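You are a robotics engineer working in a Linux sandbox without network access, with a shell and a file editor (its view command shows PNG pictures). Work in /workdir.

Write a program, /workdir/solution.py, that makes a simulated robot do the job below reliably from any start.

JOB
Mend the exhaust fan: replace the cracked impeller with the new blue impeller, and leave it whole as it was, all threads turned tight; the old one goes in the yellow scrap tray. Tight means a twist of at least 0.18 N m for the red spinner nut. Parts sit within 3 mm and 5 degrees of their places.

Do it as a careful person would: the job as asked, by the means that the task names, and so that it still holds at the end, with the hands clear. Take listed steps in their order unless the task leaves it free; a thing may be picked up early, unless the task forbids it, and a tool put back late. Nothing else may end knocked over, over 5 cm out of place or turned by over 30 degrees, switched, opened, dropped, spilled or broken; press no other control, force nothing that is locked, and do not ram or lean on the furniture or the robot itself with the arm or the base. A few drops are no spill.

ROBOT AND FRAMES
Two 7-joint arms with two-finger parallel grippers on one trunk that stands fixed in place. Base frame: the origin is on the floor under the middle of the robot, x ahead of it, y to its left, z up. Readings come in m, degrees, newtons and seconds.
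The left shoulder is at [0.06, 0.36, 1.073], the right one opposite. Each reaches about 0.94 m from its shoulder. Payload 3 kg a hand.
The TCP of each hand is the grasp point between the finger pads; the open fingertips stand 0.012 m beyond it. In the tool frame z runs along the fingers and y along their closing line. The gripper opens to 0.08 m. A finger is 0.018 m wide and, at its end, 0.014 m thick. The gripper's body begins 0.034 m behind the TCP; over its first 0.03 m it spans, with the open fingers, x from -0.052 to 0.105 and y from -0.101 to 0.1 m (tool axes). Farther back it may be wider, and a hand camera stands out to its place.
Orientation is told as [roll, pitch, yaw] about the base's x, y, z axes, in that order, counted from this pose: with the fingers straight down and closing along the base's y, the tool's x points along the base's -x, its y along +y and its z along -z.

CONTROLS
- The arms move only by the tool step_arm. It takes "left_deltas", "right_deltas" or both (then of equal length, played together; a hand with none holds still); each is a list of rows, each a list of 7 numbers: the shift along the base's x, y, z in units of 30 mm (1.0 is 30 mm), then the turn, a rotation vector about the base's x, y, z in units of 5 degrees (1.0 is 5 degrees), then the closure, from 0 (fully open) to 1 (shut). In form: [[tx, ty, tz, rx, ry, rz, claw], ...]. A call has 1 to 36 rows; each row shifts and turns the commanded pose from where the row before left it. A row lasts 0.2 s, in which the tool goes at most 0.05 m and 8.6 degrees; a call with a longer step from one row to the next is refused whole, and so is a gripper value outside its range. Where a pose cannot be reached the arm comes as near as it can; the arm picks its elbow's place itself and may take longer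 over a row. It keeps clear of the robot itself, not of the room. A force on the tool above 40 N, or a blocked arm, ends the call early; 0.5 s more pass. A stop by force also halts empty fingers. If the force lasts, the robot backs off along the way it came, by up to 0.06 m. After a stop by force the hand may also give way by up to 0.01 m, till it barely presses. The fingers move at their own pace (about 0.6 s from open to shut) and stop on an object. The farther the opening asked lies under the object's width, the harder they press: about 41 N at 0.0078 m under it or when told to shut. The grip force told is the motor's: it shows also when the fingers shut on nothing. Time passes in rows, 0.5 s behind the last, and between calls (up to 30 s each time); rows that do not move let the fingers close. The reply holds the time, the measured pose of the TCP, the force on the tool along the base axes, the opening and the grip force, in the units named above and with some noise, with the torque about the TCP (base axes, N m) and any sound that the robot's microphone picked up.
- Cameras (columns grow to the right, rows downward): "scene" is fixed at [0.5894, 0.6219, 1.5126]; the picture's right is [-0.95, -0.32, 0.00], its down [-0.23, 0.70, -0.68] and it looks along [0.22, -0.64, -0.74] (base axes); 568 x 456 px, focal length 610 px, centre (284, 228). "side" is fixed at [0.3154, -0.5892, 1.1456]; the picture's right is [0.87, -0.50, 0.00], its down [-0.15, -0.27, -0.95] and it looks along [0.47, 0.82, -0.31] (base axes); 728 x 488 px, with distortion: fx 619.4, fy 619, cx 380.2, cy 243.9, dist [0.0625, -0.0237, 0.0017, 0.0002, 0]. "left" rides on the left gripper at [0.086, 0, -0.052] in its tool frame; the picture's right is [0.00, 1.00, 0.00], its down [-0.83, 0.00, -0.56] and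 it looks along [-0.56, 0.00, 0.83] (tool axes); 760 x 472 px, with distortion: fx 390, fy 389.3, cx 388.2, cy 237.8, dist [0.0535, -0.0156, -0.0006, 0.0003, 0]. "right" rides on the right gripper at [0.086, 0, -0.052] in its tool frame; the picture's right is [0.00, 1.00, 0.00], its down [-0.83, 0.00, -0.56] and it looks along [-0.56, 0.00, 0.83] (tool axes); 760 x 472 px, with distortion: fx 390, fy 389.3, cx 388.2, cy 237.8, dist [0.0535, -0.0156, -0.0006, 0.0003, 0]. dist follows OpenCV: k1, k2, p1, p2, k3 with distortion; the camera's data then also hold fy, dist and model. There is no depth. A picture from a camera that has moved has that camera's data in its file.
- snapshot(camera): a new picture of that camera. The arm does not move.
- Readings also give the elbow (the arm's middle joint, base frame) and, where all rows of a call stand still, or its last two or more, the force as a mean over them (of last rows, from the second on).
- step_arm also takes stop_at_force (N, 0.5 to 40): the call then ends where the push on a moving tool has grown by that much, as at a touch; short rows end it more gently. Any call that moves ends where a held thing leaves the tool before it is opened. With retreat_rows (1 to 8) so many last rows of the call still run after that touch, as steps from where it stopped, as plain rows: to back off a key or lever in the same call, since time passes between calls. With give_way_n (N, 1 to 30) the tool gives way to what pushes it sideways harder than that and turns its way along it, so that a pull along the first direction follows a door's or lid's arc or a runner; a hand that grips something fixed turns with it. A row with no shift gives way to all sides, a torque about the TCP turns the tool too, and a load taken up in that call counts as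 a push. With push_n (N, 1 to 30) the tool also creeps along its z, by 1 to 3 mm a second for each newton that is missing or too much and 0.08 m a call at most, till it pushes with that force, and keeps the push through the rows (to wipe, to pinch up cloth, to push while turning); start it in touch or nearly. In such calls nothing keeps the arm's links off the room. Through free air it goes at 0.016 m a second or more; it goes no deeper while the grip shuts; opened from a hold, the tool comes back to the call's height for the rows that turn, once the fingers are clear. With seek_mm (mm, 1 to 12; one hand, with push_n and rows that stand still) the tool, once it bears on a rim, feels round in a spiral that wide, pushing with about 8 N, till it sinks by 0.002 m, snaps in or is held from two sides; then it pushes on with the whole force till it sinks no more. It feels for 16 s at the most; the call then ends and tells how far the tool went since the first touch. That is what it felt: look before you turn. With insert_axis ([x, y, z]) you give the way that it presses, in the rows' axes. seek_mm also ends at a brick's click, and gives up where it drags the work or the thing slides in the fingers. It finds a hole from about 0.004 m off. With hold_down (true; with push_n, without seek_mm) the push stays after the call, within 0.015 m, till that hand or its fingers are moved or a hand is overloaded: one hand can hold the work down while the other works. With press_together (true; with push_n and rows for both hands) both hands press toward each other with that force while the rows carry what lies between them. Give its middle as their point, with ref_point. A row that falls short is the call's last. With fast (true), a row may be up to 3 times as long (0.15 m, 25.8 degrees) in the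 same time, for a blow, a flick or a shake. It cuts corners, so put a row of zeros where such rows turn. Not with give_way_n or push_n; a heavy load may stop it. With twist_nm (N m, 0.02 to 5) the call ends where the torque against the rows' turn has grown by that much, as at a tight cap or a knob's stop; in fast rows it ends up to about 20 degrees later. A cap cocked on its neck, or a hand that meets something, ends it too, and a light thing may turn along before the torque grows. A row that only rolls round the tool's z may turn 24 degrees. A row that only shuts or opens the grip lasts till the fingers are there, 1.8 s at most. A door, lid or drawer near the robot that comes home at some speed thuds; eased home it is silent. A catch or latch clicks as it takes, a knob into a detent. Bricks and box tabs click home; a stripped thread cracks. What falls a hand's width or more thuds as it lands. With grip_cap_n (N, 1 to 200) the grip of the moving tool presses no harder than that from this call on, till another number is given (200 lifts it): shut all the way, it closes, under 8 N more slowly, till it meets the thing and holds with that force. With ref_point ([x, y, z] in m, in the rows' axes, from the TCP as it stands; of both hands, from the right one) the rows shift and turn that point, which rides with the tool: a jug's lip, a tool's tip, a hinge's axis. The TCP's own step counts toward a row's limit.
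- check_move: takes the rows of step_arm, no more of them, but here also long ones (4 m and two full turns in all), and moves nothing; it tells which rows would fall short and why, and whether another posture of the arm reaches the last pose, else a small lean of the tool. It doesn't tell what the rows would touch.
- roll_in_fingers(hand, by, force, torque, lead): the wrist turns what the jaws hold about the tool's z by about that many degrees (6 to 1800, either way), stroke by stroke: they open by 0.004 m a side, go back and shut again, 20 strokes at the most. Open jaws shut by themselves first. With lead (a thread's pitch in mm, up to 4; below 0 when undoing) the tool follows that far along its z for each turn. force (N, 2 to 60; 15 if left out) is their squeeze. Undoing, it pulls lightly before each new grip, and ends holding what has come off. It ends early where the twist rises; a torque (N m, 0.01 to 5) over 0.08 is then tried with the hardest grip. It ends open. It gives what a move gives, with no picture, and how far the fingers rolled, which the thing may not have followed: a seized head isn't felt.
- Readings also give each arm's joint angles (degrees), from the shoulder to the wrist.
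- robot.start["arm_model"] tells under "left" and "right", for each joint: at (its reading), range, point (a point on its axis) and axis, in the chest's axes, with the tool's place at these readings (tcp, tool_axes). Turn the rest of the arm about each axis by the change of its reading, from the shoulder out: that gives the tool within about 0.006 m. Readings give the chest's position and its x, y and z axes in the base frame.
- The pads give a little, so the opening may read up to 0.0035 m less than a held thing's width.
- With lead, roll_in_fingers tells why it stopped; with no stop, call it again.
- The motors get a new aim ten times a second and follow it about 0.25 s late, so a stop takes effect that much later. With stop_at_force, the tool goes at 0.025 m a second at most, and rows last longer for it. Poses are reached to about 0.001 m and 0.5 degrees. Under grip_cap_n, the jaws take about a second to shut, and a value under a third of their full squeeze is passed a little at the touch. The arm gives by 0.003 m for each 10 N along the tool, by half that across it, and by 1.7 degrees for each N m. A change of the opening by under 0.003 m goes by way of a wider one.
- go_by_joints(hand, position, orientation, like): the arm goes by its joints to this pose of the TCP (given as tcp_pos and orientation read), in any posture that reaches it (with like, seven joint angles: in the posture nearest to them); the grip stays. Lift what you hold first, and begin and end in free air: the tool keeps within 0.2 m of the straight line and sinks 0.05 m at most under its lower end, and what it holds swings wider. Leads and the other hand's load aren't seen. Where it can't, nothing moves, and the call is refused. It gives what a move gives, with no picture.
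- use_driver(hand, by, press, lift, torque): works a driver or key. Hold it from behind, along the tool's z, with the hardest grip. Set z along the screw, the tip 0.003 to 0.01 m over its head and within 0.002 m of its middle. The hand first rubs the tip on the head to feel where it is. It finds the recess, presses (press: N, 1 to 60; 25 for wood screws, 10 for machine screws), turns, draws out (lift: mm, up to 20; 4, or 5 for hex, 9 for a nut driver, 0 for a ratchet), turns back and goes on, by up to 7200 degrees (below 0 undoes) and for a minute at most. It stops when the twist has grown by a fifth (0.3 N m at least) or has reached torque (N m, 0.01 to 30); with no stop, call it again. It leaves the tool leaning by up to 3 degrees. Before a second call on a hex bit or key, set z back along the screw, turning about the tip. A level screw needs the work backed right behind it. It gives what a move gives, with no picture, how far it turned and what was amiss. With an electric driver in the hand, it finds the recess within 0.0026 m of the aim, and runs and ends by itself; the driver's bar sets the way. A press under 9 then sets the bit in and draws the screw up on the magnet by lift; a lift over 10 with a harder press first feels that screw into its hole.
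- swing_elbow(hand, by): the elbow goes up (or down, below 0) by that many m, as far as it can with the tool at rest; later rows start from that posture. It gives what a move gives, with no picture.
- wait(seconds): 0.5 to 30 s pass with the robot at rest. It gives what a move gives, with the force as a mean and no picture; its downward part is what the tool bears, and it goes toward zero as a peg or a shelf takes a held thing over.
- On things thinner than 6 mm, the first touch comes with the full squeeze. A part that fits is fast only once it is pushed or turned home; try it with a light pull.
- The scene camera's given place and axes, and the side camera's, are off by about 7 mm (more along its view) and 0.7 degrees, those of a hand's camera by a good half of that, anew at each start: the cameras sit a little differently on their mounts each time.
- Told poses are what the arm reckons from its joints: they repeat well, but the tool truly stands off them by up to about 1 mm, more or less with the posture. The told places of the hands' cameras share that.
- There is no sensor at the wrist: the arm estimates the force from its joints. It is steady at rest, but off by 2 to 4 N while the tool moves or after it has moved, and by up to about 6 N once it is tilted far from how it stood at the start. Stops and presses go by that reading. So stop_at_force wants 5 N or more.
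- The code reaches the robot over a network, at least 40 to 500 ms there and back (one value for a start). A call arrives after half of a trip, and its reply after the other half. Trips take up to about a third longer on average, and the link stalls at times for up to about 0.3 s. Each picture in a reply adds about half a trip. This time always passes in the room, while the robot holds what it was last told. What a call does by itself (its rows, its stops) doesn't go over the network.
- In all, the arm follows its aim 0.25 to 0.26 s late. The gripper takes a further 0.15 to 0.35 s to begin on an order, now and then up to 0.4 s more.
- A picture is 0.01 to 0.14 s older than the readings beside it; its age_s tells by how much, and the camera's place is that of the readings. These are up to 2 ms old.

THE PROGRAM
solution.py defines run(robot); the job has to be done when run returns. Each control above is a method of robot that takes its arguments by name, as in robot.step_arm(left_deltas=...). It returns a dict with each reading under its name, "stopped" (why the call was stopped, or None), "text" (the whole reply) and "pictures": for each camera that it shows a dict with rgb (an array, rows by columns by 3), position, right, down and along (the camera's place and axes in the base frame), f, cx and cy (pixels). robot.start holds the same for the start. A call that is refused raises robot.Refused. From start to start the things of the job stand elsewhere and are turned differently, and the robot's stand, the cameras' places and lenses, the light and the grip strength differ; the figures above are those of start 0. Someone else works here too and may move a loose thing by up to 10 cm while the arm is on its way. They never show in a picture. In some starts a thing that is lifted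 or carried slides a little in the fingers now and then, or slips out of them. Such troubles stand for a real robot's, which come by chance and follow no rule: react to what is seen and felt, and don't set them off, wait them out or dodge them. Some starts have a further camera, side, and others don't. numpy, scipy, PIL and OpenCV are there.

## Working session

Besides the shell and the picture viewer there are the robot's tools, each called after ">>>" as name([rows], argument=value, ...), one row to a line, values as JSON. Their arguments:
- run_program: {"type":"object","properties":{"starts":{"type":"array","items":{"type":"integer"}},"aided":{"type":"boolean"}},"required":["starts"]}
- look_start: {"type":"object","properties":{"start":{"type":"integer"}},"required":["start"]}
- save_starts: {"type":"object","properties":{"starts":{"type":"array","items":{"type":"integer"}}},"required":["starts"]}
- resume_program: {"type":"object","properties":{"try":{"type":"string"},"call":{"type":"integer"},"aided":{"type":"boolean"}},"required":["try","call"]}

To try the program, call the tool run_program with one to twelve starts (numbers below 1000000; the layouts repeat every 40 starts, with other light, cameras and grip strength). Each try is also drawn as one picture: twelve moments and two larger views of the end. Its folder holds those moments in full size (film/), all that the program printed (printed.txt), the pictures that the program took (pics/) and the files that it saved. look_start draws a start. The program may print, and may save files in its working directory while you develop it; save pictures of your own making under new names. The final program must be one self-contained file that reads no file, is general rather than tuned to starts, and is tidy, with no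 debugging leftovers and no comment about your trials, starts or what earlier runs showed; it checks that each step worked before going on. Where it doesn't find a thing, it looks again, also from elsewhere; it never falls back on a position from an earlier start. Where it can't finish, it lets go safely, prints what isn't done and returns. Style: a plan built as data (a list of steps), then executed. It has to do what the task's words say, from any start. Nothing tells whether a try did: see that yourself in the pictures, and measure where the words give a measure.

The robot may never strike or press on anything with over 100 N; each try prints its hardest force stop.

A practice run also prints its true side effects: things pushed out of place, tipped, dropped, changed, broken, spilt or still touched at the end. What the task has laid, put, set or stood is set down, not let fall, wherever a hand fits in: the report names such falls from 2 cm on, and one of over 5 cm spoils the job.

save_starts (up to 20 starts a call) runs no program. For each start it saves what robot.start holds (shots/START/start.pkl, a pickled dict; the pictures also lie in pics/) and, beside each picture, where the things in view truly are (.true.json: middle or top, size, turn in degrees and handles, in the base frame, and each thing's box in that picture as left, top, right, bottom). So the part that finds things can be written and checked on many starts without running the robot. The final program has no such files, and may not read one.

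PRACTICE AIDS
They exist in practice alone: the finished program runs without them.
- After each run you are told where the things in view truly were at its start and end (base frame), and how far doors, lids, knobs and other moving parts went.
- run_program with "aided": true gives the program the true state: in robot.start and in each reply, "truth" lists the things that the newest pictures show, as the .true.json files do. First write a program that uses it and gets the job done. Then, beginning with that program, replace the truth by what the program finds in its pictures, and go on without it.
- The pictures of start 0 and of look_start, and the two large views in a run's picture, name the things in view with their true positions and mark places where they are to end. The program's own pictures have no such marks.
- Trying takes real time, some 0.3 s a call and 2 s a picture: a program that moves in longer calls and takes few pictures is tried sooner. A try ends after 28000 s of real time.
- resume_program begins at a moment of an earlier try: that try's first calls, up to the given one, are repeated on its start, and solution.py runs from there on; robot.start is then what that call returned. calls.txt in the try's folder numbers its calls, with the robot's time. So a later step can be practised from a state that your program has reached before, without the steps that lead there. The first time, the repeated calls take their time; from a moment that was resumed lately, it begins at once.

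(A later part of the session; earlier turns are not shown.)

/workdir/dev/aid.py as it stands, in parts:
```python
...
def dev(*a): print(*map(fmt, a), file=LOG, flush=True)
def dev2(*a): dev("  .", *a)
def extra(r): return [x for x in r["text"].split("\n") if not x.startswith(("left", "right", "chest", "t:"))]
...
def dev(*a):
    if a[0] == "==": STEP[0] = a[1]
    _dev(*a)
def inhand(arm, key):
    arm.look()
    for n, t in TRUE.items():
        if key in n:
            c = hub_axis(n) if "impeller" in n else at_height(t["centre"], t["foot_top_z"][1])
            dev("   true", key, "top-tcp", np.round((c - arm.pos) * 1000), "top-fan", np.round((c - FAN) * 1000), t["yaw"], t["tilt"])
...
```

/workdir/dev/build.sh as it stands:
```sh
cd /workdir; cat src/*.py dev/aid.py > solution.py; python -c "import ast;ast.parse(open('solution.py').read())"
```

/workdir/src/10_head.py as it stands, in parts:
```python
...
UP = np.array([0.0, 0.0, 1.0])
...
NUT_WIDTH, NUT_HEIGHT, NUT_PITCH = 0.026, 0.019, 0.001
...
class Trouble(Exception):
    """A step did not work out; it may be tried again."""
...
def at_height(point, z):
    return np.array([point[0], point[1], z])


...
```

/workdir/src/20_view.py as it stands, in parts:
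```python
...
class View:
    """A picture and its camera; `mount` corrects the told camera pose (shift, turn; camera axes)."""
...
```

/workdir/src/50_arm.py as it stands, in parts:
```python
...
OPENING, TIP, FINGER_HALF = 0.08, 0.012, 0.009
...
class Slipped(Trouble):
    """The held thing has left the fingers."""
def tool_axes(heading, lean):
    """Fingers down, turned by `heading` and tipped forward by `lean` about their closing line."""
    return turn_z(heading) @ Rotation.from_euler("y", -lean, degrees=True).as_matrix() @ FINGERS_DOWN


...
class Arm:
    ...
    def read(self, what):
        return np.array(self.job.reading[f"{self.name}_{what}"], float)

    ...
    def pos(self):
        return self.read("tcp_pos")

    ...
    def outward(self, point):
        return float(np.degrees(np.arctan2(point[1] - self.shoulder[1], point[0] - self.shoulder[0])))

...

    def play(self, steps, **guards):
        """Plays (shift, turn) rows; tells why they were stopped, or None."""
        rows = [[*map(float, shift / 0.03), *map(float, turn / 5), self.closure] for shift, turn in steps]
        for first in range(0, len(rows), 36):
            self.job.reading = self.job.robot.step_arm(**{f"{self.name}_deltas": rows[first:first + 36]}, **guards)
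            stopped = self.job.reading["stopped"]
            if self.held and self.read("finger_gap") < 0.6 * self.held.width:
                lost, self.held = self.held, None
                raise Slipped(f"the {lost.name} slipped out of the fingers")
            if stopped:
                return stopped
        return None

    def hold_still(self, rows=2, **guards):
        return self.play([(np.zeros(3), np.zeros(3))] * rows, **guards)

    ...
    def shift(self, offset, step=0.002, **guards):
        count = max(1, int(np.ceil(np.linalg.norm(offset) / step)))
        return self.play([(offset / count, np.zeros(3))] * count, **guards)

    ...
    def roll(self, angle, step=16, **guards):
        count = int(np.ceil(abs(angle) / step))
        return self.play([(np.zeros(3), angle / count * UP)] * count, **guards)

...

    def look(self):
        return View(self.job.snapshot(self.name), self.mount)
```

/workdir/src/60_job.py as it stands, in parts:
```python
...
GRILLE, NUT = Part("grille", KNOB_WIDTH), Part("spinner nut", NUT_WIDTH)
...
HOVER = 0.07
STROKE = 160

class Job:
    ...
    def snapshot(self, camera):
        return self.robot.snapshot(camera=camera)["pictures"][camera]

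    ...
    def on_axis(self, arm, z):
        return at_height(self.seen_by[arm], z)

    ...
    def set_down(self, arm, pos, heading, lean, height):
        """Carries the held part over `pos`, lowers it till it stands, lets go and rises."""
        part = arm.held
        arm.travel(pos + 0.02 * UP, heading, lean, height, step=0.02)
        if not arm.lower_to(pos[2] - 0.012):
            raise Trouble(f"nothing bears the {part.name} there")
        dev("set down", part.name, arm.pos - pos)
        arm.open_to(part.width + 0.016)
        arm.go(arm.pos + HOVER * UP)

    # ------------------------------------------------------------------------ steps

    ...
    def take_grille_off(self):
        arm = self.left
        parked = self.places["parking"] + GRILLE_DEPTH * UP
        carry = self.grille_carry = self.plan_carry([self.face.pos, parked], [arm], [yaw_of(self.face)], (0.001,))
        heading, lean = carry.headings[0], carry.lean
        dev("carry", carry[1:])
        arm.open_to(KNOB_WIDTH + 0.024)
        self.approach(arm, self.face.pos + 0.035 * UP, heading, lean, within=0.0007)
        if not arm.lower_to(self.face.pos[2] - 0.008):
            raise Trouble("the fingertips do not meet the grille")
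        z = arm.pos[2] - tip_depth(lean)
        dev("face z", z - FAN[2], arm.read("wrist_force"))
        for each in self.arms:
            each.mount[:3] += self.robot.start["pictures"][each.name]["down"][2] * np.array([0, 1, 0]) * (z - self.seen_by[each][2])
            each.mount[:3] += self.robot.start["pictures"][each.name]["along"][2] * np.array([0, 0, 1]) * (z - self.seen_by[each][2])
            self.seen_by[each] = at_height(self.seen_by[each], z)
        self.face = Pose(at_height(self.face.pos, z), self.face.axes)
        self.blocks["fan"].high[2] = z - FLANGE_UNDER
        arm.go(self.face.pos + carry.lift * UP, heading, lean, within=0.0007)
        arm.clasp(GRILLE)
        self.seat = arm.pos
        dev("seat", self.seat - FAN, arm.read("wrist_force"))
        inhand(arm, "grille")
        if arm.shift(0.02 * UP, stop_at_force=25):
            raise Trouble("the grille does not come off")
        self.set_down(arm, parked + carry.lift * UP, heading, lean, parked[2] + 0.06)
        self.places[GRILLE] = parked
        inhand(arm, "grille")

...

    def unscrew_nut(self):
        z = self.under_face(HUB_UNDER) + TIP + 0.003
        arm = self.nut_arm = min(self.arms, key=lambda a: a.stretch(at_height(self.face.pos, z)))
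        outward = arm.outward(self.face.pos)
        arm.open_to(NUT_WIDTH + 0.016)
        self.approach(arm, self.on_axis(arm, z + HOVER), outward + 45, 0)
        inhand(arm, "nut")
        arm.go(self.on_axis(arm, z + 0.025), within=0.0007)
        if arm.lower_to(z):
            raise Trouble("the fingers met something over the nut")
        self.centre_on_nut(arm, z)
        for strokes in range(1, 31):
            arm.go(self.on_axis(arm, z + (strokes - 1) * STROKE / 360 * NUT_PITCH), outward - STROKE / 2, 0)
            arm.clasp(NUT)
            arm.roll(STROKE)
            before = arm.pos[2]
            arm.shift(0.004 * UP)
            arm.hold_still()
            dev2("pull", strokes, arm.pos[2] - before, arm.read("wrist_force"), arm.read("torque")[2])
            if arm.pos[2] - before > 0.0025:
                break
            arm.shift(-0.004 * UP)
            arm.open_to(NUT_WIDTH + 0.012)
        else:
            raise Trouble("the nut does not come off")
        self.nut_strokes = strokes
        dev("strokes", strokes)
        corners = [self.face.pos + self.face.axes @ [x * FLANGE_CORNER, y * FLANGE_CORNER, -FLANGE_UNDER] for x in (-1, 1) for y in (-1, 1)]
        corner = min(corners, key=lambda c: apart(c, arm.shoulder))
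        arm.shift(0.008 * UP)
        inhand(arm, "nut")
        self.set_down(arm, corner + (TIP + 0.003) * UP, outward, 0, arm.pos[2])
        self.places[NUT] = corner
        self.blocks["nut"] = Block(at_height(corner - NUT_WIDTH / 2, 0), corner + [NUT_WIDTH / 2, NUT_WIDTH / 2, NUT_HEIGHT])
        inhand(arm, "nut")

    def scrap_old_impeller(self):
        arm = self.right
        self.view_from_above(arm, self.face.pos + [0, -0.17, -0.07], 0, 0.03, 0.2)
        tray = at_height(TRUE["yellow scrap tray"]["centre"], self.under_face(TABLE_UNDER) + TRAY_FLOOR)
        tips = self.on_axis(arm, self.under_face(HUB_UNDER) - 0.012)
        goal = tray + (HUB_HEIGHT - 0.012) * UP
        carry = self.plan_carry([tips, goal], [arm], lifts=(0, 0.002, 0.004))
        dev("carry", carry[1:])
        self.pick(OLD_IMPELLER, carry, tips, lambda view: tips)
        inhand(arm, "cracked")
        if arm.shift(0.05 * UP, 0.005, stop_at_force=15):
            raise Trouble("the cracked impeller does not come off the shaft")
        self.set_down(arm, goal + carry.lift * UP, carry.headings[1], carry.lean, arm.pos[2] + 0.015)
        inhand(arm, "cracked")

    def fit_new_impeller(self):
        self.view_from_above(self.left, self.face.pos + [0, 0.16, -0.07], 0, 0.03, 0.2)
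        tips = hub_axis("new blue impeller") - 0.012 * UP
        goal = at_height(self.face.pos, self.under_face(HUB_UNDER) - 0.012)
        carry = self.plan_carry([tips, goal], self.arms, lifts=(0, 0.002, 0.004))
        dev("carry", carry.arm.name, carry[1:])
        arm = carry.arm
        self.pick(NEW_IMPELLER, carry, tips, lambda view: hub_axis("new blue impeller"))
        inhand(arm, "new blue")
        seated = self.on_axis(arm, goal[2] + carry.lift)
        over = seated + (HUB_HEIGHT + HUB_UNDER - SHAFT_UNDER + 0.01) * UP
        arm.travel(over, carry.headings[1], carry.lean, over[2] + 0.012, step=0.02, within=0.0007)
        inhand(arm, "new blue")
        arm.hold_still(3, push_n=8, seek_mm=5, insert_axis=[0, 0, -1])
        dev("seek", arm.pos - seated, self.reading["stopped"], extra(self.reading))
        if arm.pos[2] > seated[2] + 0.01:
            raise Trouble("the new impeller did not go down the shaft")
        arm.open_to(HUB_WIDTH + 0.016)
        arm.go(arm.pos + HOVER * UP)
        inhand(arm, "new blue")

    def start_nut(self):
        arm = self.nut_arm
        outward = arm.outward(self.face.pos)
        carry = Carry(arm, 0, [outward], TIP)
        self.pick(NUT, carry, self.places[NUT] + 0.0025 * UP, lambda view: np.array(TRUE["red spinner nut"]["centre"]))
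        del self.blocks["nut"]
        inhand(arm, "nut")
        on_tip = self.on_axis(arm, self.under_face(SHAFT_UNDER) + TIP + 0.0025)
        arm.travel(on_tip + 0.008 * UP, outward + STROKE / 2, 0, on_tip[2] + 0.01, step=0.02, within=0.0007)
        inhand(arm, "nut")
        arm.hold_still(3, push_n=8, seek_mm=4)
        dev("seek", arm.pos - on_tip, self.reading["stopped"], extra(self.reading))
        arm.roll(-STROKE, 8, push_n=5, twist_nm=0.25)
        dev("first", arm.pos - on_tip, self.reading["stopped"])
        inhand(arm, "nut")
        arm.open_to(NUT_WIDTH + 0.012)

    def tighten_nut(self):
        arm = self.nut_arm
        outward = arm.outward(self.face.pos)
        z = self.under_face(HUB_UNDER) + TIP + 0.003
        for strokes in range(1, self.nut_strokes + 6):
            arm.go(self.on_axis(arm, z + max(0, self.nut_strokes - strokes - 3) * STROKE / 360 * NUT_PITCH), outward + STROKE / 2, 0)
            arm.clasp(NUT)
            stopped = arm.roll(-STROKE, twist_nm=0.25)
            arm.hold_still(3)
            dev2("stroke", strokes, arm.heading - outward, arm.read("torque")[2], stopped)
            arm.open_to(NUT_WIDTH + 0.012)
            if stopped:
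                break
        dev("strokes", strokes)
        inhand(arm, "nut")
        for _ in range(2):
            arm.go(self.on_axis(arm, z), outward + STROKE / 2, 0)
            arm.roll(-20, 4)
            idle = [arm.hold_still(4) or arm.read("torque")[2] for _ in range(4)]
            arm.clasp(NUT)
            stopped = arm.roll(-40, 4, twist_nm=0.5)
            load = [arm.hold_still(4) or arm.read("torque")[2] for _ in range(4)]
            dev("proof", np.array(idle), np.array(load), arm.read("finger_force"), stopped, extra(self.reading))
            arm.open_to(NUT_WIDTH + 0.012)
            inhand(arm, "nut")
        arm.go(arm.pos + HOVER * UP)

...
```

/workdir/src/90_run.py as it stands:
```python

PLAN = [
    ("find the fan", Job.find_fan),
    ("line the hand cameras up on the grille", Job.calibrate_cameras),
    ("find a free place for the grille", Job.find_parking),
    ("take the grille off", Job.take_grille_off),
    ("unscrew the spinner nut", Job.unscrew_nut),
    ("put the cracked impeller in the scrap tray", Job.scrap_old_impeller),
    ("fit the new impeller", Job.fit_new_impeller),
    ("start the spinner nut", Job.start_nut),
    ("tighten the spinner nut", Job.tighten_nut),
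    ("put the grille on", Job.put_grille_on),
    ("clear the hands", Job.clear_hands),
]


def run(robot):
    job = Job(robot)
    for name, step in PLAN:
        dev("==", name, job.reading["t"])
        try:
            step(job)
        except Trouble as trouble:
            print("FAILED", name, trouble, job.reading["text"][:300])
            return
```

```bash
cd /workdir; python - <<'E'
s=open('src/50_arm.py').read()
a=s.index('    def play(self'); b=s.index('    def look(self')
s=s[:a]+'''    # Rows for step_arm.

    def row(self, shift=np.zeros(3), turn=np.zeros(3)):
        return [*map(float, shift / 0.03), *map(float, turn / 5), self.closure]

    def pause(self, rows):
        return [self.row()] * rows

    def line(self, offset, step=0.002):
        count = max(1, int(np.ceil(np.linalg.norm(offset) / step)))
        return [self.row(offset / count)] * count

    def spin(self, angle, step=23.5):
        count = max(1, int(np.ceil(abs(angle) / step)))
        return [self.row(turn=angle / count * UP)] * count

    def jaws(self, gap):
        self.closure = float(np.clip(1 - gap / OPENING, 0, 1))
        return self.pause(1)

    def path(self, stops, step):
        """Straight lines from the present pose through (position, heading, lean) stops."""
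        rows, axes = [], self.axes
        last = np.r_[self.pos, self.heading, self.lean]
        for goal in (np.r_[stop] for stop in stops):
            count = int(np.ceil(max(np.linalg.norm((goal - last)[:3]) / step, np.hypot(*(goal - last)[3:]) / 7, 1e-6)))
            for between in np.linspace(last, goal, count + 1)[1:]:
                turn = Rotation.from_matrix(tool_axes(*between[3:]) @ axes.T).as_rotvec(degrees=True)
                turn *= 8.5 / max(8.5, np.linalg.norm(turn))
                rows.append(self.row((goal - last)[:3] / count, turn))
                axes = Rotation.from_rotvec(turn, degrees=True).as_matrix() @ axes
            last = goal
        return rows

    # Moves.

    def play(self, rows, **guards):
        """Plays rows; tells why they were stopped, or None."""
        for first in range(0, len(rows), 36):
            self.job.reading = self.job.robot.step_arm(**{f"{self.name}_deltas": rows[first:first + 36]}, **guards)
            if self.held and self.read("finger_gap") < 0.6 * self.held.width:
                lost, self.held = self.held, None
                raise Slipped(f"the {lost.name} slipped out of the fingers")
            if self.job.reading["stopped"]:
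                return self.job.reading["stopped"]
        return None

    def go(self, pos, heading=None, lean=None, via=(), step=0.04, within=0.004):
        """Moves through free air and makes sure that the hand got there."""
        goal = (pos, self.heading if heading is None else heading, self.lean if lean is None else lean)
        for stops in ([*via, goal], [goal], [goal]):
            if self.play(self.path(stops, step)):
                raise Trouble(f"the {self.name} arm was stopped: {self.job.reading['stopped']}")
            if np.linalg.norm(self.pos - pos) <= within:
                return
        if np.linalg.norm(self.pos - pos) > 0.005:
            raise Trouble(f"the {self.name} arm does not get to {np.round(pos, 3)}")

    def travel(self, pos, heading, lean, height, **how):
        """Up to `height`, across, and down to the goal."""
        start = at_height(self.pos, max(height, self.pos[2]))
        self.go(pos, heading, lean, [(start, self.heading, self.lean),
                                     (at_height(pos, max(height, pos[2])), heading, lean)], **how)

    def lower_to(self, z, force=7):
        """Sinks gently to a height; tells whether something was met on the way."""
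        return bool(self.play(self.line((z - self.pos[2]) * UP), stop_at_force=force))

    def open_to(self, gap):
        self.held = None
        self.play(self.jaws(gap))

    def check_grip(self, part):
        gap = float(self.read("finger_gap"))
        if not part.width - 0.004 < gap < part.width + 0.002:
            raise Trouble(f"the fingers did not close on the {part.name} (gap {gap:.3f} m)")

    def clasp(self, part):
        self.play(self.jaws(0) + self.pause(1))
        self.check_grip(part)
        self.held = part

'''+s[b:]
s=s.replace('''        return View(self.job.snapshot(self.name), self.mount)''','''        self.play(self.pause(1))
        return View(self.job.snapshot(self.name), self.mount)''')
open('src/50_arm.py','w').write(s)

s=open('src/60_job.py').read()
s=s.replace("STROKE = 160","STROKE, STROKE_LEAD = 235, 235 / 360 * NUT_PITCH")
s=s.replace("arm.shift(0.02 * UP, stop_at_force=25)","arm.play(arm.line(0.016 * UP), stop_at_force=25)")
s=s.replace("arm.shift(0.05 * UP, 0.005, stop_at_force=15)","arm.play(arm.line(0.05 * UP, 0.005), stop_at_force=15)")
s=s.replace("arm.hold_still(3, push_n","arm.play(arm.pause(3), push_n")
s=s.replace("arm.shift(0.008 * UP)","arm.play(arm.line(0.008 * UP))")
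a=s.index("        for strokes in range(1, 31):"); b=s.index("        self.nut_strokes = strokes")
s=s[:a]+'''        arm.go(self.on_axis(arm, z), self.stroke_range(arm)[0], 0)
        rows = []
        for strokes in range(1, 21):
            before = arm.pos[2]
            rows += arm.jaws(0) + arm.spin(STROKE) + arm.line((0.004 + STROKE_LEAD) * UP, 0.005) + arm.pause(1)
            if arm.play(rows):
                raise Trouble("stopped while unscrewing")
            arm.check_grip(NUT)
            dev2("pull", strokes, arm.pos[2] - before, arm.read("wrist_force"), arm.read("finger_force"), arm.heading)
            if arm.pos[2] - before > 0.0025:
                break
            rows = arm.line(-0.004 * UP, 0.005) + arm.jaws(NUT_WIDTH + 0.012) + arm.spin(-STROKE)
        else:
            raise Trouble("the nut does not come off")
        arm.held = NUT
'''+s[b:]
s=s.replace("    def unscrew_nut(self):",'''    def stroke_range(self, arm):
        """The headings between which the wrist turns the nut, in the way of undoing."""
        middle = arm.outward(self.face.pos) - 20 * arm.side
        return middle - STROKE / 2, middle + STROKE / 2

    def unscrew_nut(self):''')
s=s.replace("self.set_down(arm, corner + (TIP + 0.003) * UP, outward, 0, arm.pos[2])","self.set_down(arm, corner + (TIP + 0.003) * UP, outward + 60, 0, arm.pos[2])")
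s=s.replace("on_tip + 0.008 * UP, outward + STROKE / 2,","on_tip + 0.008 * UP, outward + 60,").replace("arm.roll(-STROKE, 8, push_n=5, twist_nm=0.25)","arm.play(arm.spin(-150, 8), push_n=5, twist_nm=0.25)")
a=s.index("        for strokes in range(1, self.nut_strokes + 6):"); b=s.index("        arm.go(arm.pos + HOVER * UP)\n\n    def put_grille_on")
s=s[:a]+'''        for strokes in range(1, self.nut_strokes + 6):
            rise = z + max(0, self.nut_strokes - strokes - 2) * STROKE_LEAD - arm.pos[2]
            arm.play(arm.jaws(NUT_WIDTH + 0.012) + arm.spin(self.stroke_range(arm)[1] - arm.heading)
                     + arm.line(self.on_axis(arm, arm.pos[2] + rise) - arm.pos, 0.01) * (strokes == 1) + arm.line(-STROKE_LEAD * UP) * (1 < strokes <= self.nut_strokes - 2) + arm.jaws(0))
            arm.check_grip(NUT)
            stopped = arm.play(arm.spin(-STROKE), twist_nm=0.25)
            dev2("stroke", strokes, arm.heading - outward, arm.pos - self.on_axis(arm, z), arm.read("wrist_force"), (stopped or "")[:20])
            if stopped:
                break
        dev("strokes", strokes)
        inhand(arm, "nut")
        for twist in (0.22, 0.3):
            arm.open_to(NUT_WIDTH + 0.012)
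            arm.go(self.on_axis(arm, z), outward + 30, 0)
            arm.play(arm.spin(-8, 4) + arm.jaws(0))
            before = arm.heading
            stopped = arm.play(arm.spin(-32, 4), twist_nm=twist)
            dev("proof", twist, arm.heading - before, arm.read("finger_force"), (stopped or "")[:60], extra(self.reading)[1:])
            inhand(arm, "nut")
        arm.open_to(NUT_WIDTH + 0.012)
'''+s[b:]
open('src/60_job.py','w').write(s)
s=open('dev/aid.py').read()
s=s.replace("def inhand(arm, key):\n    arm.look()","def inhand(arm, key):\n    arm.job.snapshot(arm.name)")
open('dev/aid.py','w').write(s)
s=open('src/90_run.py').read()
s=s.replace('''            print("FAILED", name, trouble, job.reading["text"][:300])
''','''            print("FAILED", name, trouble, job.reading["stopped"], extra(job.reading))
            for cam in ("left", "right", "scene"):
                job.snapshot(cam)
''')
open('src/90_run.py','w').write(s)
E
sh dev/build.sh
```

```text
(no output)
```

>>> run_program(starts=[0,1,2,4,5,6,7,23], aided=true)

```text
start 0: the program ran to its end; ended at 462 s after 184 calls; force stops 0; side effects: none; picture: runs/018_start0/film.png
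truly, at the start (base frame, m): new blue impeller middle [0.732, 0.237, 0.756], turned -79.0 degrees; red spinner nut middle [0.785, 0.06, 0.815], turned -90.0 degrees; white grille middle [0.785, 0.06, 0.822], turned -90.0 degrees; cracked impeller middle [0.785, 0.058, 0.79], turned -90.0 degrees; scrap top [0.795, -0.115, 0.744], turned -90.0 degrees; kitchen scale tare button middle [0.824, 0.465, 0.899], slid to -0.0 (shut 0.0, open 0.002); white outlet module middle [0.74, -0.28, 0.754], turned -90.0 degrees; kitchen scale middle [0.91, 0.52, 0.889], turned -90.0 degrees; white switch module middle [0.74, -0.349, 0.756], turned -90.0 degrees; yellow scrap tray middle [0.795, -0.115, 0.752], turned -90.0 degrees; black fuse module middle [0.74, -0.406, 0.758], turned -90.0 degrees
truly, at the end (base frame, m): new blue impeller middle [0.783, 0.059, 0.79], turned -151.0 degrees; red spinner nut middle [0.785, 0.06, 0.815], turned 101.0 degrees; white grille middle [0.785, 0.06, 0.822], turned -90.0 degrees; cracked impeller middle [0.796, -0.117, 0.76], turned -84.0 degrees; scrap top [0.795, -0.115, 0.744], turned -90.0 degrees; kitchen scale tare button middle [0.824, 0.465, 0.899], slid to -0.0 (shut 0.0, open 0.002); white switch module middle [0.74, -0.349, 0.756], turned -90.0 degrees; black fuse module middle [0.74, -0.406, 0.758], turned -90.0 degrees; white outlet module middle [0.74, -0.28, 0.754], turned -90.0 degrees; white switch module middle [0.74, -0.463, 0.756], turned -90.0 degrees
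truly, parts that move: kitchen scale tare button slides from 0 (shut) to 2 (open) mm: -0 at the start, -0 to -0 on the way, -0 at the end; red test button slides from 0 (shut) to 4 (open) mm: -0 at the start, -0 to -0 on the way, -0 at the end; right test bench drawer slides from 0 (shut) to 385 (open) mm: 0 at the start, 0 to 0 on the way, 0 at the end; tester power switch slides from 0 (shut) to 18 (open) mm: 0 at the start, 0 to 0 on the way, 0 at the end; heat knob turns from 0 (shut) to 270 (open) degrees: 0 at the start, 0 to 0 on the way, 0 at the end

start 1: the program ran to its end; ended at 461 s after 187 calls; force stops 0; side effects: none; picture: runs/018_start1/film.png
truly, at the start (base frame, m): new blue impeller middle [0.73, 0.132, 0.756], turned 144.0 degrees; red spinner nut middle [0.685, -0.04, 0.815], turned -90.0 degrees; white grille middle [0.685, -0.04, 0.822], turned -90.0 degrees; cracked impeller middle [0.685, -0.042, 0.79], turned -90.0 degrees; scrap top [0.695, -0.215, 0.744], turned -90.0 degrees; kitchen scale tare button middle [0.724, 0.365, 0.899], slid to -0.0 (shut 0.0, open 0.002); kitchen scale middle [0.81, 0.42, 0.889], turned -90.0 degrees; yellow scrap tray middle [0.695, -0.215, 0.752], turned -90.0 degrees; white outlet module middle [0.64, -0.38, 0.754], turned -90.0 degrees; white switch module middle [0.64, -0.449, 0.756], turned -90.0 degrees; speed knob middle [0.75, -0.355, 0.749], turned -90.0 degrees; black fuse module middle [0.64, -0.506, 0.758], turned -90.0 degrees
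truly, at the end (base frame, m): new blue impeller middle [0.684, -0.038, 0.79], turned 106.0 degrees; red spinner nut middle [0.685, -0.04, 0.815], turned 64.0 degrees; white grille middle [0.685, -0.04, 0.822], turned -90.0 degrees; cracked impeller middle [0.697, -0.217, 0.76], turned -54.0 degrees; scrap top [0.695, -0.215, 0.744], turned -90.0 degrees; kitchen scale tare button middle [0.724, 0.365, 0.899], slid to -0.0 (shut 0.0, open 0.002); white outlet module middle [0.64, -0.38, 0.754], turned -90.0 degrees; white switch module middle [0.64, -0.449, 0.756], turned -90.0 degrees; black fuse module middle [0.64, -0.506, 0.758], turned -90.0 degrees; kitchen scale middle [0.81, 0.42, 0.889], turned -90.0 degrees; white switch module middle [0.64, -0.563, 0.756], turned -90.0 degrees; yellow scrap tray middle [0.695, -0.215, 0.752], turned -90.0 degrees; speed knob middle [0.75, -0.355, 0.749], turned -90.0 degrees
truly, parts that move: kitchen scale tare button slides from 0 (shut) to 2 (open) mm: -0 at the start, -0 to -0 on the way, -0 at the end; red test button slides from 0 (shut) to 4 (open) mm: -0 at the start, -0 to -0 on the way, -0 at the end; tester needle turns from 0 (shut) to 95 (open) degrees: 0 at the start, 0 to 0 on the way, 0 at the end; right test bench drawer slides from 0 (shut) to 385 (open) mm: 0 at the start, 0 to 0 on the way, 0 at the end; tester power switch slides from 0 (shut) to 18 (open) mm: 0 at the start, 0 to 0 on the way, 0 at the end; heat knob turns from 0 (shut) to 270 (open) degrees: 0 at the start, 0 to 0 on the way, 0 at the end

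start 2: the program ran to its end; ended at 374 s after 174 calls; force stops 0; side effects: none; picture: runs/018_start2/film.png
truly, at the start (base frame, m): new blue impeller middle [0.799, 0.149, 0.756], turned 116.0 degrees; red spinner nut middle [0.735, 0.01, 0.815], turned -90.0 degrees; white grille middle [0.735, 0.01, 0.822], turned -90.0 degrees; cracked impeller middle [0.735, 0.008, 0.79], turned -90.0 degrees; scrap top [0.745, -0.165, 0.744], turned -90.0 degrees; kitchen scale tare button middle [0.774, 0.415, 0.899], slid to -0.0 (shut 0.0, open 0.002); white outlet module middle [0.69, -0.33, 0.754], turned -90.0 degrees; yellow scrap tray middle [0.745, -0.165, 0.752], turned -90.0 degrees; white switch module middle [0.69, -0.399, 0.756], turned -90.0 degrees; speed knob middle [0.8, -0.305, 0.749], turned -90.0 degrees; kitchen scale middle [0.86, 0.47, 0.889], turned -90.0 degrees; black fuse module middle [0.69, -0.456, 0.758], turned -90.0 degrees
truly, at the end (base frame, m): new blue impeller middle [0.732, 0.011, 0.79], turned 164.0 degrees; red spinner nut middle [0.735, 0.01, 0.815], turned 116.0 degrees; white grille middle [0.752, 0.673, 0.902], turned -93.0 degrees; cracked impeller middle [0.748, -0.164, 0.76], turned -6.0 degrees; scrap top [0.745, -0.165, 0.744], turned -90.0 degrees; kitchen scale middle [0.86, 0.47, 0.889], turned -90.0 degrees; white switch module middle [0.69, -0.399, 0.756], turned -90.0 degrees; white outlet module middle [0.69, -0.33, 0.754], turned -90.0 degrees; black fuse module middle [0.69, -0.456, 0.758], turned -90.0 degrees; white switch module middle [0.69, -0.513, 0.756], turned -90.0 degrees
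truly, parts that move: kitchen scale tare button slides from 0 (shut) to 2 (open) mm: -0 at the start, -0 to -0 on the way, -0 at the end; red test button slides from 0 (shut) to 4 (open) mm: -0 at the start, -0 to -0 on the way, -0 at the end; tester needle turns from 0 (shut) to 95 (open) degrees: 0 at the start, 0 to 0 on the way, 0 at the end; right test bench drawer slides from 0 (shut) to 385 (open) mm: 0 at the start, 0 to 0 on the way, 0 at the end
FAILED put the grille on the grille slipped out of the fingers stopped in row 8 (left hand): the held thing left the tool; the commanded pose is now the measured one ['stopped in row 8 (left hand): the held thing left the tool; the commanded pose is now the measured one']

start 4: the program ran to its end; ended at 364 s after 152 calls; force stops 1, the hardest at 40 N; side effects: none; picture: runs/018_start4/film.png
truly, at the start (base frame, m): new blue impeller middle [0.782, 0.171, 0.756], turned -74.0 degrees; red spinner nut middle [0.685, 0.01, 0.815], turned -90.0 degrees; white grille middle [0.685, 0.01, 0.822], turned -90.0 degrees; cracked impeller middle [0.685, 0.008, 0.79], turned -90.0 degrees; scrap top [0.695, -0.165, 0.744], turned -90.0 degrees; kitchen scale tare button middle [0.724, 0.415, 0.899], slid to -0.0 (shut 0.0, open 0.002); white outlet module middle [0.64, -0.33, 0.754], turned -90.0 degrees; white switch module middle [0.64, -0.399, 0.756], turned -90.0 degrees; yellow scrap tray middle [0.695, -0.165, 0.752], turned -90.0 degrees; kitchen scale middle [0.81, 0.47, 0.889], turned -90.0 degrees; black fuse module middle [0.64, -0.456, 0.758], turned -90.0 degrees; speed knob middle [0.75, -0.305, 0.749], turned -90.0 degrees; white switch module middle [0.64, -0.513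, 0.756], turned -90.0 degrees
truly, at the end (base frame, m): new blue impeller middle [0.687, 0.012, 0.79], turned 54.0 degrees; red spinner nut middle [0.685, 0.01, 0.816], turned -108.0 degrees; white grille middle [0.704, 0.667, 0.902], turned -90.0 degrees; cracked impeller middle [0.698, -0.166, 0.76], turned -14.0 degrees; scrap top [0.695, -0.165, 0.744], turned -90.0 degrees; yellow scrap tray middle [0.695, -0.165, 0.752], turned -90.0 degrees; speed knob middle [0.75, -0.305, 0.749], turned -90.0 degrees; white outlet module middle [0.64, -0.33, 0.754], turned -90.0 degrees; exhaust fan leaflet middle [1.051, -0.005, 0.873], turned -87.0 degrees; white switch module middle [0.64, -0.399, 0.756], turned -90.0 degrees; black fuse module middle [0.64, -0.456, 0.758], turned -90.0 degrees; white switch module middle [0.64, -0.513, 0.756], turned -90.0 degrees; kitchen scale tare button middle [0.724, 0.415, 0.899], slid to -0.0 (shut 0.0, open 0.002); grey regulator module middle [0.64, -0.582, 0.759], turned -90.0 degrees
truly, parts that move: kitchen scale tare button slides from 0 (shut) to 2 (open) mm: -0 at the start, -0 to -0 on the way, -0 at the end; right test bench drawer slides from 0 (shut) to 385 (open) mm: 0 at the start, 0 to 0 on the way, 0 at the end; red test button slides from 0 (shut) to 4 (open) mm: -0 at the start, -0 to -0 on the way, -0 at the end; tester needle turns from 0 (shut) to 95 (open) degrees: 0 at the start, 0 to 0 on the way, 0 at the end
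FAILED tighten the spinner nut the fingers did not close on the spinner nut (gap 0.033 m) stopped in row 1 (left hand): the force on the tool passed its limit at 40 N (the readings are from after the stop); the commanded pose is now the measured one ['stops so far: 1, the hardest at 40 N', 'stopped in row 1 (left hand): the force on the tool passed its limit at 40 N (the readings are from after the stop); the commanded pose is now the measured one']

start 5: the program ran to its end; ended at 355 s after 147 calls; force stops 0; side effects: xf impeller is still touched; picture: runs/018_start5/film.png
truly, at the start (base frame, m): new blue impeller middle [0.712, 0.172, 0.756], turned 89.0 degrees; red spinner nut middle [0.735, 0.01, 0.815], turned -90.0 degrees; white grille middle [0.735, 0.01, 0.822], turned -90.0 degrees; cracked impeller middle [0.735, 0.008, 0.79], turned -90.0 degrees; scrap top [0.745, -0.165, 0.744], turned -90.0 degrees; kitchen scale tare button middle [0.774, 0.415, 0.899], slid to -0.0 (shut 0.0, open 0.002); white outlet module middle [0.69, -0.33, 0.754], turned -90.0 degrees; yellow scrap tray middle [0.745, -0.165, 0.752], turned -90.0 degrees; white switch module middle [0.69, -0.399, 0.756], turned -90.0 degrees; speed knob middle [0.8, -0.305, 0.749], turned -90.0 degrees; black fuse module middle [0.69, -0.456, 0.758], turned -90.0 degrees; kitchen scale middle [0.86, 0.47, 0.889], turned -90.0 degrees; white switch module middle [0.69, -0.513, 0.756], turned -90.0 degrees
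truly, at the end (base frame, m): new blue impeller middle [0.733, 0.011, 0.79], turned 152.0 degrees; red spinner nut middle [0.735, 0.01, 0.816], turned 124.0 degrees; white grille middle [0.756, 0.664, 0.902], turned -90.0 degrees; cracked impeller middle [0.748, -0.165, 0.76], turned -17.0 degrees; scrap top [0.745, -0.165, 0.744], turned -90.0 degrees; yellow scrap tray middle [0.745, -0.165, 0.752], turned -90.0 degrees; speed knob middle [0.8, -0.305, 0.749], turned -90.0 degrees; exhaust fan leaflet middle [1.081, -0.018, 0.873], turned -105.0 degrees; white outlet module middle [0.69, -0.33, 0.754], turned -90.0 degrees; white switch module middle [0.69, -0.399, 0.756], turned -90.0 degrees; black fuse module middle [0.69, -0.456, 0.758], turned -90.0 degrees; kitchen scale tare button middle [0.774, 0.415, 0.899], slid to -0.0 (shut 0.0, open 0.002); white switch module middle [0.69, -0.513, 0.756], turned -90.0 degrees
truly, parts that move: kitchen scale tare button slides from 0 (shut) to 2 (open) mm: -0 at the start, -0 to -0 on the way, -0 at the end; red test button slides from 0 (shut) to 4 (open) mm: -0 at the start, -0 to -0 on the way, -0 at the end; tester power switch slides from 0 (shut) to 18 (open) mm: 0 at the start, 0 to 0 on the way, 0 at the end; tester needle turns from 0 (shut) to 95 (open) degrees: 0 at the start, 0 to 0 on the way, 0 at the end; right test bench drawer slides from 0 (shut) to 385 (open) mm: 0 at the start, 0 to 0 on the way, 0 at the end
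FAILED tighten the spinner nut the fingers did not close on the spinner nut (gap 0.031 m) None []

start 6: the program ran to its end; ended at 386 s after 149 calls; force stops 1, the hardest at 40 N; side effects: none; picture: runs/018_start6/film.png
truly, at the start (base frame, m): new blue impeller middle [0.7, -0.006, 0.756], turned -128.0 degrees; red spinner nut middle [0.735, -0.14, 0.815], turned -90.0 degrees; white grille middle [0.735, -0.14, 0.822], turned -90.0 degrees; cracked impeller middle [0.735, -0.142, 0.79], turned -90.0 degrees; scrap top [0.745, -0.315, 0.744], turned -90.0 degrees; kitchen scale tare button middle [0.774, 0.265, 0.899], slid to -0.0 (shut 0.0, open 0.002); kitchen scale middle [0.86, 0.32, 0.889], turned -90.0 degrees; white outlet module middle [0.69, -0.48, 0.754], turned -90.0 degrees; white switch module middle [0.69, -0.549, 0.756], turned -90.0 degrees; yellow scrap tray middle [0.745, -0.315, 0.752], turned -90.0 degrees; black fuse module middle [0.69, -0.606, 0.758], turned -90.0 degrees
truly, at the end (base frame, m): new blue impeller middle [0.733, -0.14, 0.79], turned -178.0 degrees; red spinner nut middle [0.735, -0.14, 0.816], turned -138.0 degrees; white grille middle [0.755, 0.516, 0.902], turned -91.0 degrees; cracked impeller middle [0.748, -0.317, 0.76], turned -37.0 degrees; scrap top [0.745, -0.315, 0.744], turned -90.0 degrees; yellow scrap tray middle [0.745, -0.315, 0.752], turned -90.0 degrees; speed knob middle [0.8, -0.455, 0.749], turned -90.0 degrees; white outlet module middle [0.69, -0.48, 0.754], turned -90.0 degrees; kitchen scale tare button middle [0.774, 0.265, 0.899], slid to -0.0 (shut 0.0, open 0.002); exhaust fan leaflet middle [1.136, -0.14, 0.873], turned -84.0 degrees; white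 switch module middle [0.69, -0.549, 0.756], turned -90.0 degrees
truly, parts that move: kitchen scale tare button slides from 0 (shut) to 2 (open) mm: -0 at the start, -0 to -0 on the way, -0 at the end; red test button slides from 0 (shut) to 4 (open) mm: -0 at the start, -0 to -0 on the way, -0 at the end; tester power switch slides from 0 (shut) to 18 (open) mm: 0 at the start, 0 to 0 on the way, 0 at the end; tester needle turns from 0 (shut) to 95 (open) degrees: 0 at the start, 0 to 0 on the way, 0 at the end; right test bench drawer slides from 0 (shut) to 385 (open) mm: 0 at the start, 0 to 0 on the way, 0 at the end
FAILED tighten the spinner nut the fingers did not close on the spinner nut (gap 0.031 m) stopped in row 1 (right hand): the force on the tool passed its limit at 40 N (the readings are from after the stop); the commanded pose is now the measured one ['stops so far: 1, the hardest at 40 N', 'stopped in row 1 (right hand): the force on the tool passed its limit at 40 N (the readings are from after the stop); the commanded pose is now the measured one']

start 7: the program ran to its end; ended at 419 s after 180 calls; force stops 0; side effects: none; picture: runs/018_start7/film.png
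truly, at the start (base frame, m): new blue impeller middle [0.719, 0.201, 0.756], turned 142.0 degrees; red spinner nut middle [0.685, 0.06, 0.815], turned -90.0 degrees; white grille middle [0.685, 0.06, 0.822], turned -90.0 degrees; cracked impeller middle [0.685, 0.058, 0.79], turned -90.0 degrees; scrap top [0.695, -0.115, 0.744], turned -90.0 degrees; white outlet module middle [0.64, -0.28, 0.754], turned -90.0 degrees; yellow scrap tray middle [0.695, -0.115, 0.752], turned -90.0 degrees; speed knob middle [0.75, -0.255, 0.749], turned -90.0 degrees; white switch module middle [0.64, -0.349, 0.756], turned -90.0 degrees; kitchen scale tare button middle [0.724, 0.465, 0.899], slid to -0.0 (shut 0.0, open 0.002); black fuse module middle [0.64, -0.406, 0.758], turned -90.0 degrees; white switch module middle [0.64, -0.463, 0.756], turned -90.0 degrees; grey regulator module middle [0.64, -0.532, 0.759], turned -90.0 degrees; cover frame middle [0.905, -0.39, 0.745], turned -90.0 degrees
truly, at the end (base frame, m): new blue impeller middle [0.683, 0.059, 0.79], turned -162.0 degrees; red spinner nut middle [0.685, 0.06, 0.815], turned 111.0 degrees; white grille middle [0.685, 0.06, 0.822], turned -90.0 degrees; cracked impeller middle [0.697, -0.116, 0.76], turned -15.0 degrees; scrap top [0.695, -0.115, 0.744], turned -90.0 degrees; kitchen scale tare button middle [0.724, 0.465, 0.899], slid to -0.0 (shut 0.0, open 0.002); white switch module middle [0.64, -0.349, 0.756], turned -90.0 degrees; black fuse module middle [0.64, -0.406, 0.758], turned -90.0 degrees; white outlet module middle [0.64, -0.28, 0.754], turned -90.0 degrees; white switch module middle [0.64, -0.463, 0.756], turned -90.0 degrees; grey regulator module middle [0.64, -0.532, 0.759],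 turned -90.0 degrees; kitchen scale middle [0.81, 0.52, 0.889], turned -90.0 degrees
truly, parts that move: kitchen scale tare button slides from 0 (shut) to 2 (open) mm: -0 at the start, -0 to -0 on the way, -0 at the end; right test bench drawer slides from 0 (shut) to 385 (open) mm: 0 at the start, 0 to 0 on the way, 0 at the end

start 23: the program ran to its end; ended at 444 s after 193 calls; force stops 0; side effects: none; picture: runs/018_start23/film.png
truly, at the start (base frame, m): new blue impeller middle [0.753, 0.117, 0.756], turned -49.0 degrees; red spinner nut middle [0.785, -0.04, 0.815], turned -90.0 degrees; white grille middle [0.785, -0.04, 0.822], turned -90.0 degrees; cracked impeller middle [0.785, -0.042, 0.79], turned -90.0 degrees; scrap top [0.795, -0.215, 0.744], turned -90.0 degrees; kitchen scale tare button middle [0.824, 0.365, 0.899], slid to -0.0 (shut 0.0, open 0.002); white outlet module middle [0.74, -0.38, 0.754], turned -90.0 degrees; white switch module middle [0.74, -0.449, 0.756], turned -90.0 degrees; yellow scrap tray middle [0.795, -0.215, 0.752], turned -90.0 degrees; black fuse module middle [0.74, -0.506, 0.758], turned -90.0 degrees
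truly, at the end (base frame, m): new blue impeller middle [0.786, -0.042, 0.79], turned -52.0 degrees; red spinner nut middle [0.785, -0.04, 0.815], turned 67.0 degrees; white grille middle [0.785, -0.04, 0.822], turned -90.0 degrees; cracked impeller middle [0.797, -0.216, 0.76], turned -44.0 degrees; scrap top [0.795, -0.215, 0.744], turned -90.0 degrees; kitchen scale tare button middle [0.824, 0.365, 0.899], slid to -0.0 (shut 0.0, open 0.002); white outlet module middle [0.74, -0.38, 0.754], turned -90.0 degrees; white switch module middle [0.74, -0.449, 0.756], turned -90.0 degrees
truly, parts that move: kitchen scale tare button slides from 0 (shut) to 2 (open) mm: -0 at the start, -0 to -0 on the way, -0 at the end; red test button slides from 0 (shut) to 4 (open) mm: -0 at the start, -0 to -0 on the way, -0 at the end; tester power switch slides from 0 (shut) to 18 (open) mm: 0 at the start, 0 to 0 on the way, 0 at the end; tester needle turns from 0 (shut) to 95 (open) degrees: 0 at the start, 0 to 0 on the way, 0 at the end; right test bench drawer slides from 0 (shut) to 385 (open) mm: 0 at the start, 0 to 0 on the way, 0 at the end; heat knob turns from 0 (shut) to 270 (open) degrees: 0 at the start, 0 to 0 on the way, 0 at the end
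```

```bash
cd /workdir; sed -i 's/stopped in row//' runs/018_start*/log.txt; sed -n '/== start the/,$p' runs/018_start4/log.txt | cut -c1-150;  sed -n '/== start the/,$p' runs/018_start2/log.txt | cut -c1-150; for s in 0 1 2 4 5 6 7 23; do echo "--$s"; grep -E "calib|face z|seat|carry|strokes|proof|centre|parked|pressed" runs/018_start$s/log.txt | sed 's/np.float64//g; s/\(\.[0-9]\{4\}\)[0-9]*/\1/g' | cut -c1-60 | tr '\n' ';'; echo; done
```

```text
== start the spinner nut 265.0000
   true nut top-tcp [1.,1.,4.] top-fan [-51.,53.,-8.] 65.0000 0
   true nut top-tcp [0.,1.,4.] top-fan [0.,0.,7.] 126.0000 0
seek [0.0004,-0.,-0.0011]  3 (left hand): it sank and bears again, or is held from two sides; the commanded pose is now the measured one ['the left to
first [0.,-0.0005,-0.0013] None
   true nut top-tcp [1.,1.,4.] top-fan [0.,0.,-2.] -24.0000 0
== tighten the spinner nut 299.4000
  . stroke 1 -137.6700 [-0.0006,-0.0005,0.0018] [-4.5,0.,-0.7] 
  . stroke 2 -137.4693 [-0.0006,-0.0003,0.0011] [-5.5,-0.3,0.1] 
  . stroke 3 -137.8700 [-0.0005,-0.0003,0.0003] [-4.7,-1.6,0.4] 
  . stroke 4 -137.2700 [-0.0005,-0.0005,-0.0007] [-4.6,-0.3,0.2] 
  . stroke 5 -137.6700 [-0.0007,-0.0005,-0.0006] [-5.2,-0.7,-0.3] 
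  . stroke 6 -137.1695 [-0.0001,-0.0003,-0.0013] [-5.3,-1.3,-1.3] 
  . stroke 7 -137.5700 [-0.0002,-0.,-0.002] [-6.2,-0.3,-1.] 
  . stroke 8 -137.2700 [-0.0001,-0.0001,-0.0024] [-5.5,-2.,0.6] 
== start the spinner nut 242.6000
   true nut top-tcp [1.,1.,3.] top-fan [-50.,54.,-8.] 59.0000 0
   true nut top-tcp [0.,1.,4.] top-fan [1.,1.,7.] 119.0000 0
seek [-0.0003,-0.0001,-0.0014]  3 (left hand): it sank and bears again, or is held from two sides; the commanded pose is now the measured one ['the le
first [0.,0.0002,-0.0017] None
   true nut top-tcp [-0.,1.,4.] top-fan [0.,0.,-2.] -32.0000 0
== tighten the spinner nut 270.5000
  . stroke 1 -137.6617 [0.,0.0001,0.0014] [-2.,4.8,-0.6] 
  . stroke 2 -137.5627 [0.0002,0.0002,0.0012] [4.3,1.5,-1.] 
  . stroke 3 -137.0627 [0.0002,0.0003,0.0001] [1.3,2.8,-0.4] 
  . stroke 4 -137.8627 [0.0003,0.0002,0.] [3.3,2.,0.4] 
  . stroke 5 -137.2634 [-0.0002,0.0002,-0.0009] [2.3,3.1,0.2] 
  . stroke 6 -137.5627 [0.,0.0001,-0.0017] [3.3,3.1,1.2] 
  . stroke 7 -137.5629 [0.0003,0.0002,-0.0023] [1.4,2.,0.3] 
  . stroke 8 -137.4627 [-0.0003,0.0002,-0.0025] [-4.1,4.2,2.5] 
  . stroke 9 32.6376 [-0.0013,-0.0001,-0.0027] [-1.2,1.3,0.]  4 (le
strokes 9
   true nut top-tcp [1.,1.,6.] top-fan [0.,0.,-8.] 180.0000 0
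proof 0.2200 -31.7998 33.9  []
   true nut top-tcp [-1.,1.,4.] top-fan [0.,0.,-8.] 148.0000 0
proof 0.3000 -31.9000 34.1  []
   true nut top-tcp [-0.,1.,4.] top-fan [0.,0.,-8.] 116.0000 0
== put the grille on 353.7000
parked [0.0015,0.0015,0.0003] 0.4948 0.2388
touch -0.0002
   true grille top-tcp [-3.,0.,-2.] top-fan [19.,657.,92.] -89.0000 0
--0
calib right [-0.,-0.0009,0.0043] -0.2477;calib left [-0.0002,-0.0003,0.0006] 0.0506;carry (12, [0.0506, 0.0506], (0.0146));face z -0.0005 [-0.6,-0.2,1.8];seat [-0.0004,-0.0003,0.0142] [-1.7,2.5,1.4];nut centre [0.0002,0.0002,0.] [0.,-0.0001,-0.012];strokes 10;carry (16, [50.0339, 48.4349], (0.0140));carry left (0, [49.7996, -22.5058], (0.012));strokes 9;proof 0.2200 -1.8000 41.  2 (left hand): the torque grew by ;proof 0.3000 -9.7000 41.6  3 (left hand): the torque grew by;parked [-0.0001,0.0014,-0.0005] -0.0685 0.1970;pressed [-0.0004,0.0001,-0.0001] None ['heard: snap'];
--1
calib right [-0.0005,0.0003,-0.0105] -0.0520;calib left [0.0007,-0.0002,-0.0097] 0.3742;carry (0, [0.3741, 0.3741], (0.0130));face z 0.0001 [-0.3,-0.4,0.7];seat [0.0004,0.0001,0.0131] [1.4,1.2,-1.];nut centre [0.0005,-0.0003,0.] [0.,0.,-0.0114];strokes 10;carry (0, [27.1144, 62.8627], (0.012));carry left (0, [51.1541, 7.3972], (0.012));strokes 9;proof 0.2200 -2.9000 38.7  3 (right hand): the torque grew b;proof 0.3000 -8.5000 38.7  4 (right hand): the torque grew b;parked [0.0011,0.0018,-0.0001] -0.0325 0.1481;pressed [0.0002,-0.0001,0.0039]  15 (left hand): the force o;
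--2
calib right [-0.0008,-0.0003,-0.0062] -0.0807;calib left [0.0006,-0.0008,-0.0027] 0.1087;carry (0, [0.1087, 0.1087], (0.0130));face z 0.0003 [1.4,-0.4,0.2];seat [0.0004,-0.0008,0.0132] [2.3,-0.5,-1.2];nut centre [-0.0005,0.0001,0.] [0.0002,-0.0007,-0.0112];strokes 10;carry (0, [-11.2642, 65.8901], (0.012));carry left (0, [53.9430, -27.4372], (0.012));strokes 9;proof 0.2200 -31.7998 33.9  [];proof 0.3000 -31.9000 34.1  [];parked [0.0015,0.0015,0.0003] 0.4948 0.2388;
--4
calib right [0.0008,-0.0014,-0.0017] -0.1223;calib left [-0.0009,-0.0007,0.0031] -0.5408;carry (0, [-0.5408, -0.5408], (0.0130));face z -0.0006 [-2.7,1.1,0.3];seat [-0.0009,-0.0008,0.0124] [-3.6,0.8,0.1];nut centre [0.0001,0.0001,0.] [-0.0008,-0.0006,-0.0121];strokes 10;carry (0, [-9.4995, 57.0710], (0.012));carry left (0, [35.4761, -29.3299], (0.012));
--5
calib right [-0.0008,0.0002,-0.0001] 0.1844;calib left [0.0006,0.0006,0.0001] 0.4357;carry (0, [0.4357, 0.4357], (0.0130));face z -0.0012 [1.6,-1.8,0.6];seat [0.0005,0.0008,0.0117] [1.6,-1.2,-0.4];nut centre [-0.0004,0.0002,0.] [0.0002,0.0008,-0.0127];strokes 10;carry (0, [-11.2266, 55.8901], (0.012));carry left (0, [-56.2637, -27.3449], (0.012));
--6
calib right [-0.,-0.0019,0.0005] 0.0257;calib left [-0.0007,-0.001,-0.0013] 0.0999;carry (20, [0.0999, 0.0999], (0.0153));face z -0.0011 [0.1,-0.6,2.];seat [-0.0009,-0.0006,0.0145] [1.2,-2.,1.9];nut centre [-0.0002,0.0016,0.] [-0.0003,-0.0003,-0.0126];strokes 10;carry (0, [18.0331, 63.7585], (0.012));carry right (0, [79.0153, 17.9958], (0.012));
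--7
calib right [0.0013,0.0003,0.006] 0.4363;calib left [0.0001,-0.0008,0.001] 0.1106;carry (0, [0.1106, 0.1106], (0.0130));face z 0.0001 [0.6,1.8,2.6];seat [0.0003,-0.0001,0.0131] [-4.7,4.3,3.5];nut centre [-0.,0.001,0.] [0.0001,0.0001,-0.0114];strokes 10;carry (0, [-6.1359, 61.0979], (0.012));carry left (0, [-83.6414, -25.7010], (0.012));strokes 9;proof 0.2200 -3.1000 38.1  3 (left hand): the torque grew by;proof 0.3000 -2.0002 37.5  2 (left hand): the torque grew by;parked [-0.0003,0.0002,-0.0002] 0.1421 0.0627;pressed [-0.001,0.0003,-0.0003] None ['heard: snap'];
--23
calib right [0.0004,-0.0026,0.0008] -0.1949;calib left [0.0001,0.,-0.0038] -0.1829;carry (12, [-0.1829, -0.1829], (0.0146));face z -0.0002 [-0.5,0.,1.1];seat [-0.0004,0.,0.0149] [1.2,0.2,-0.4];nut centre [0.,0.0015,0.] [0.0005,-0.0011,-0.0117];strokes 10;carry (0, [23.7291, 61.1599], (0.012));carry left (12, [-49.2379, -48.8815], (0.0136));strokes 9;proof 0.2200 -0.3993 43.1  2 (right hand): the torque grew b;proof 0.3000 -4.0000 43.  3 (right hand): the torque grew by;parked [0.0007,0.0022,-0.0007] -0.0308 0.1765;pressed [0.0006,-0.0002,-0.0005] None ['heard: snap'];
```

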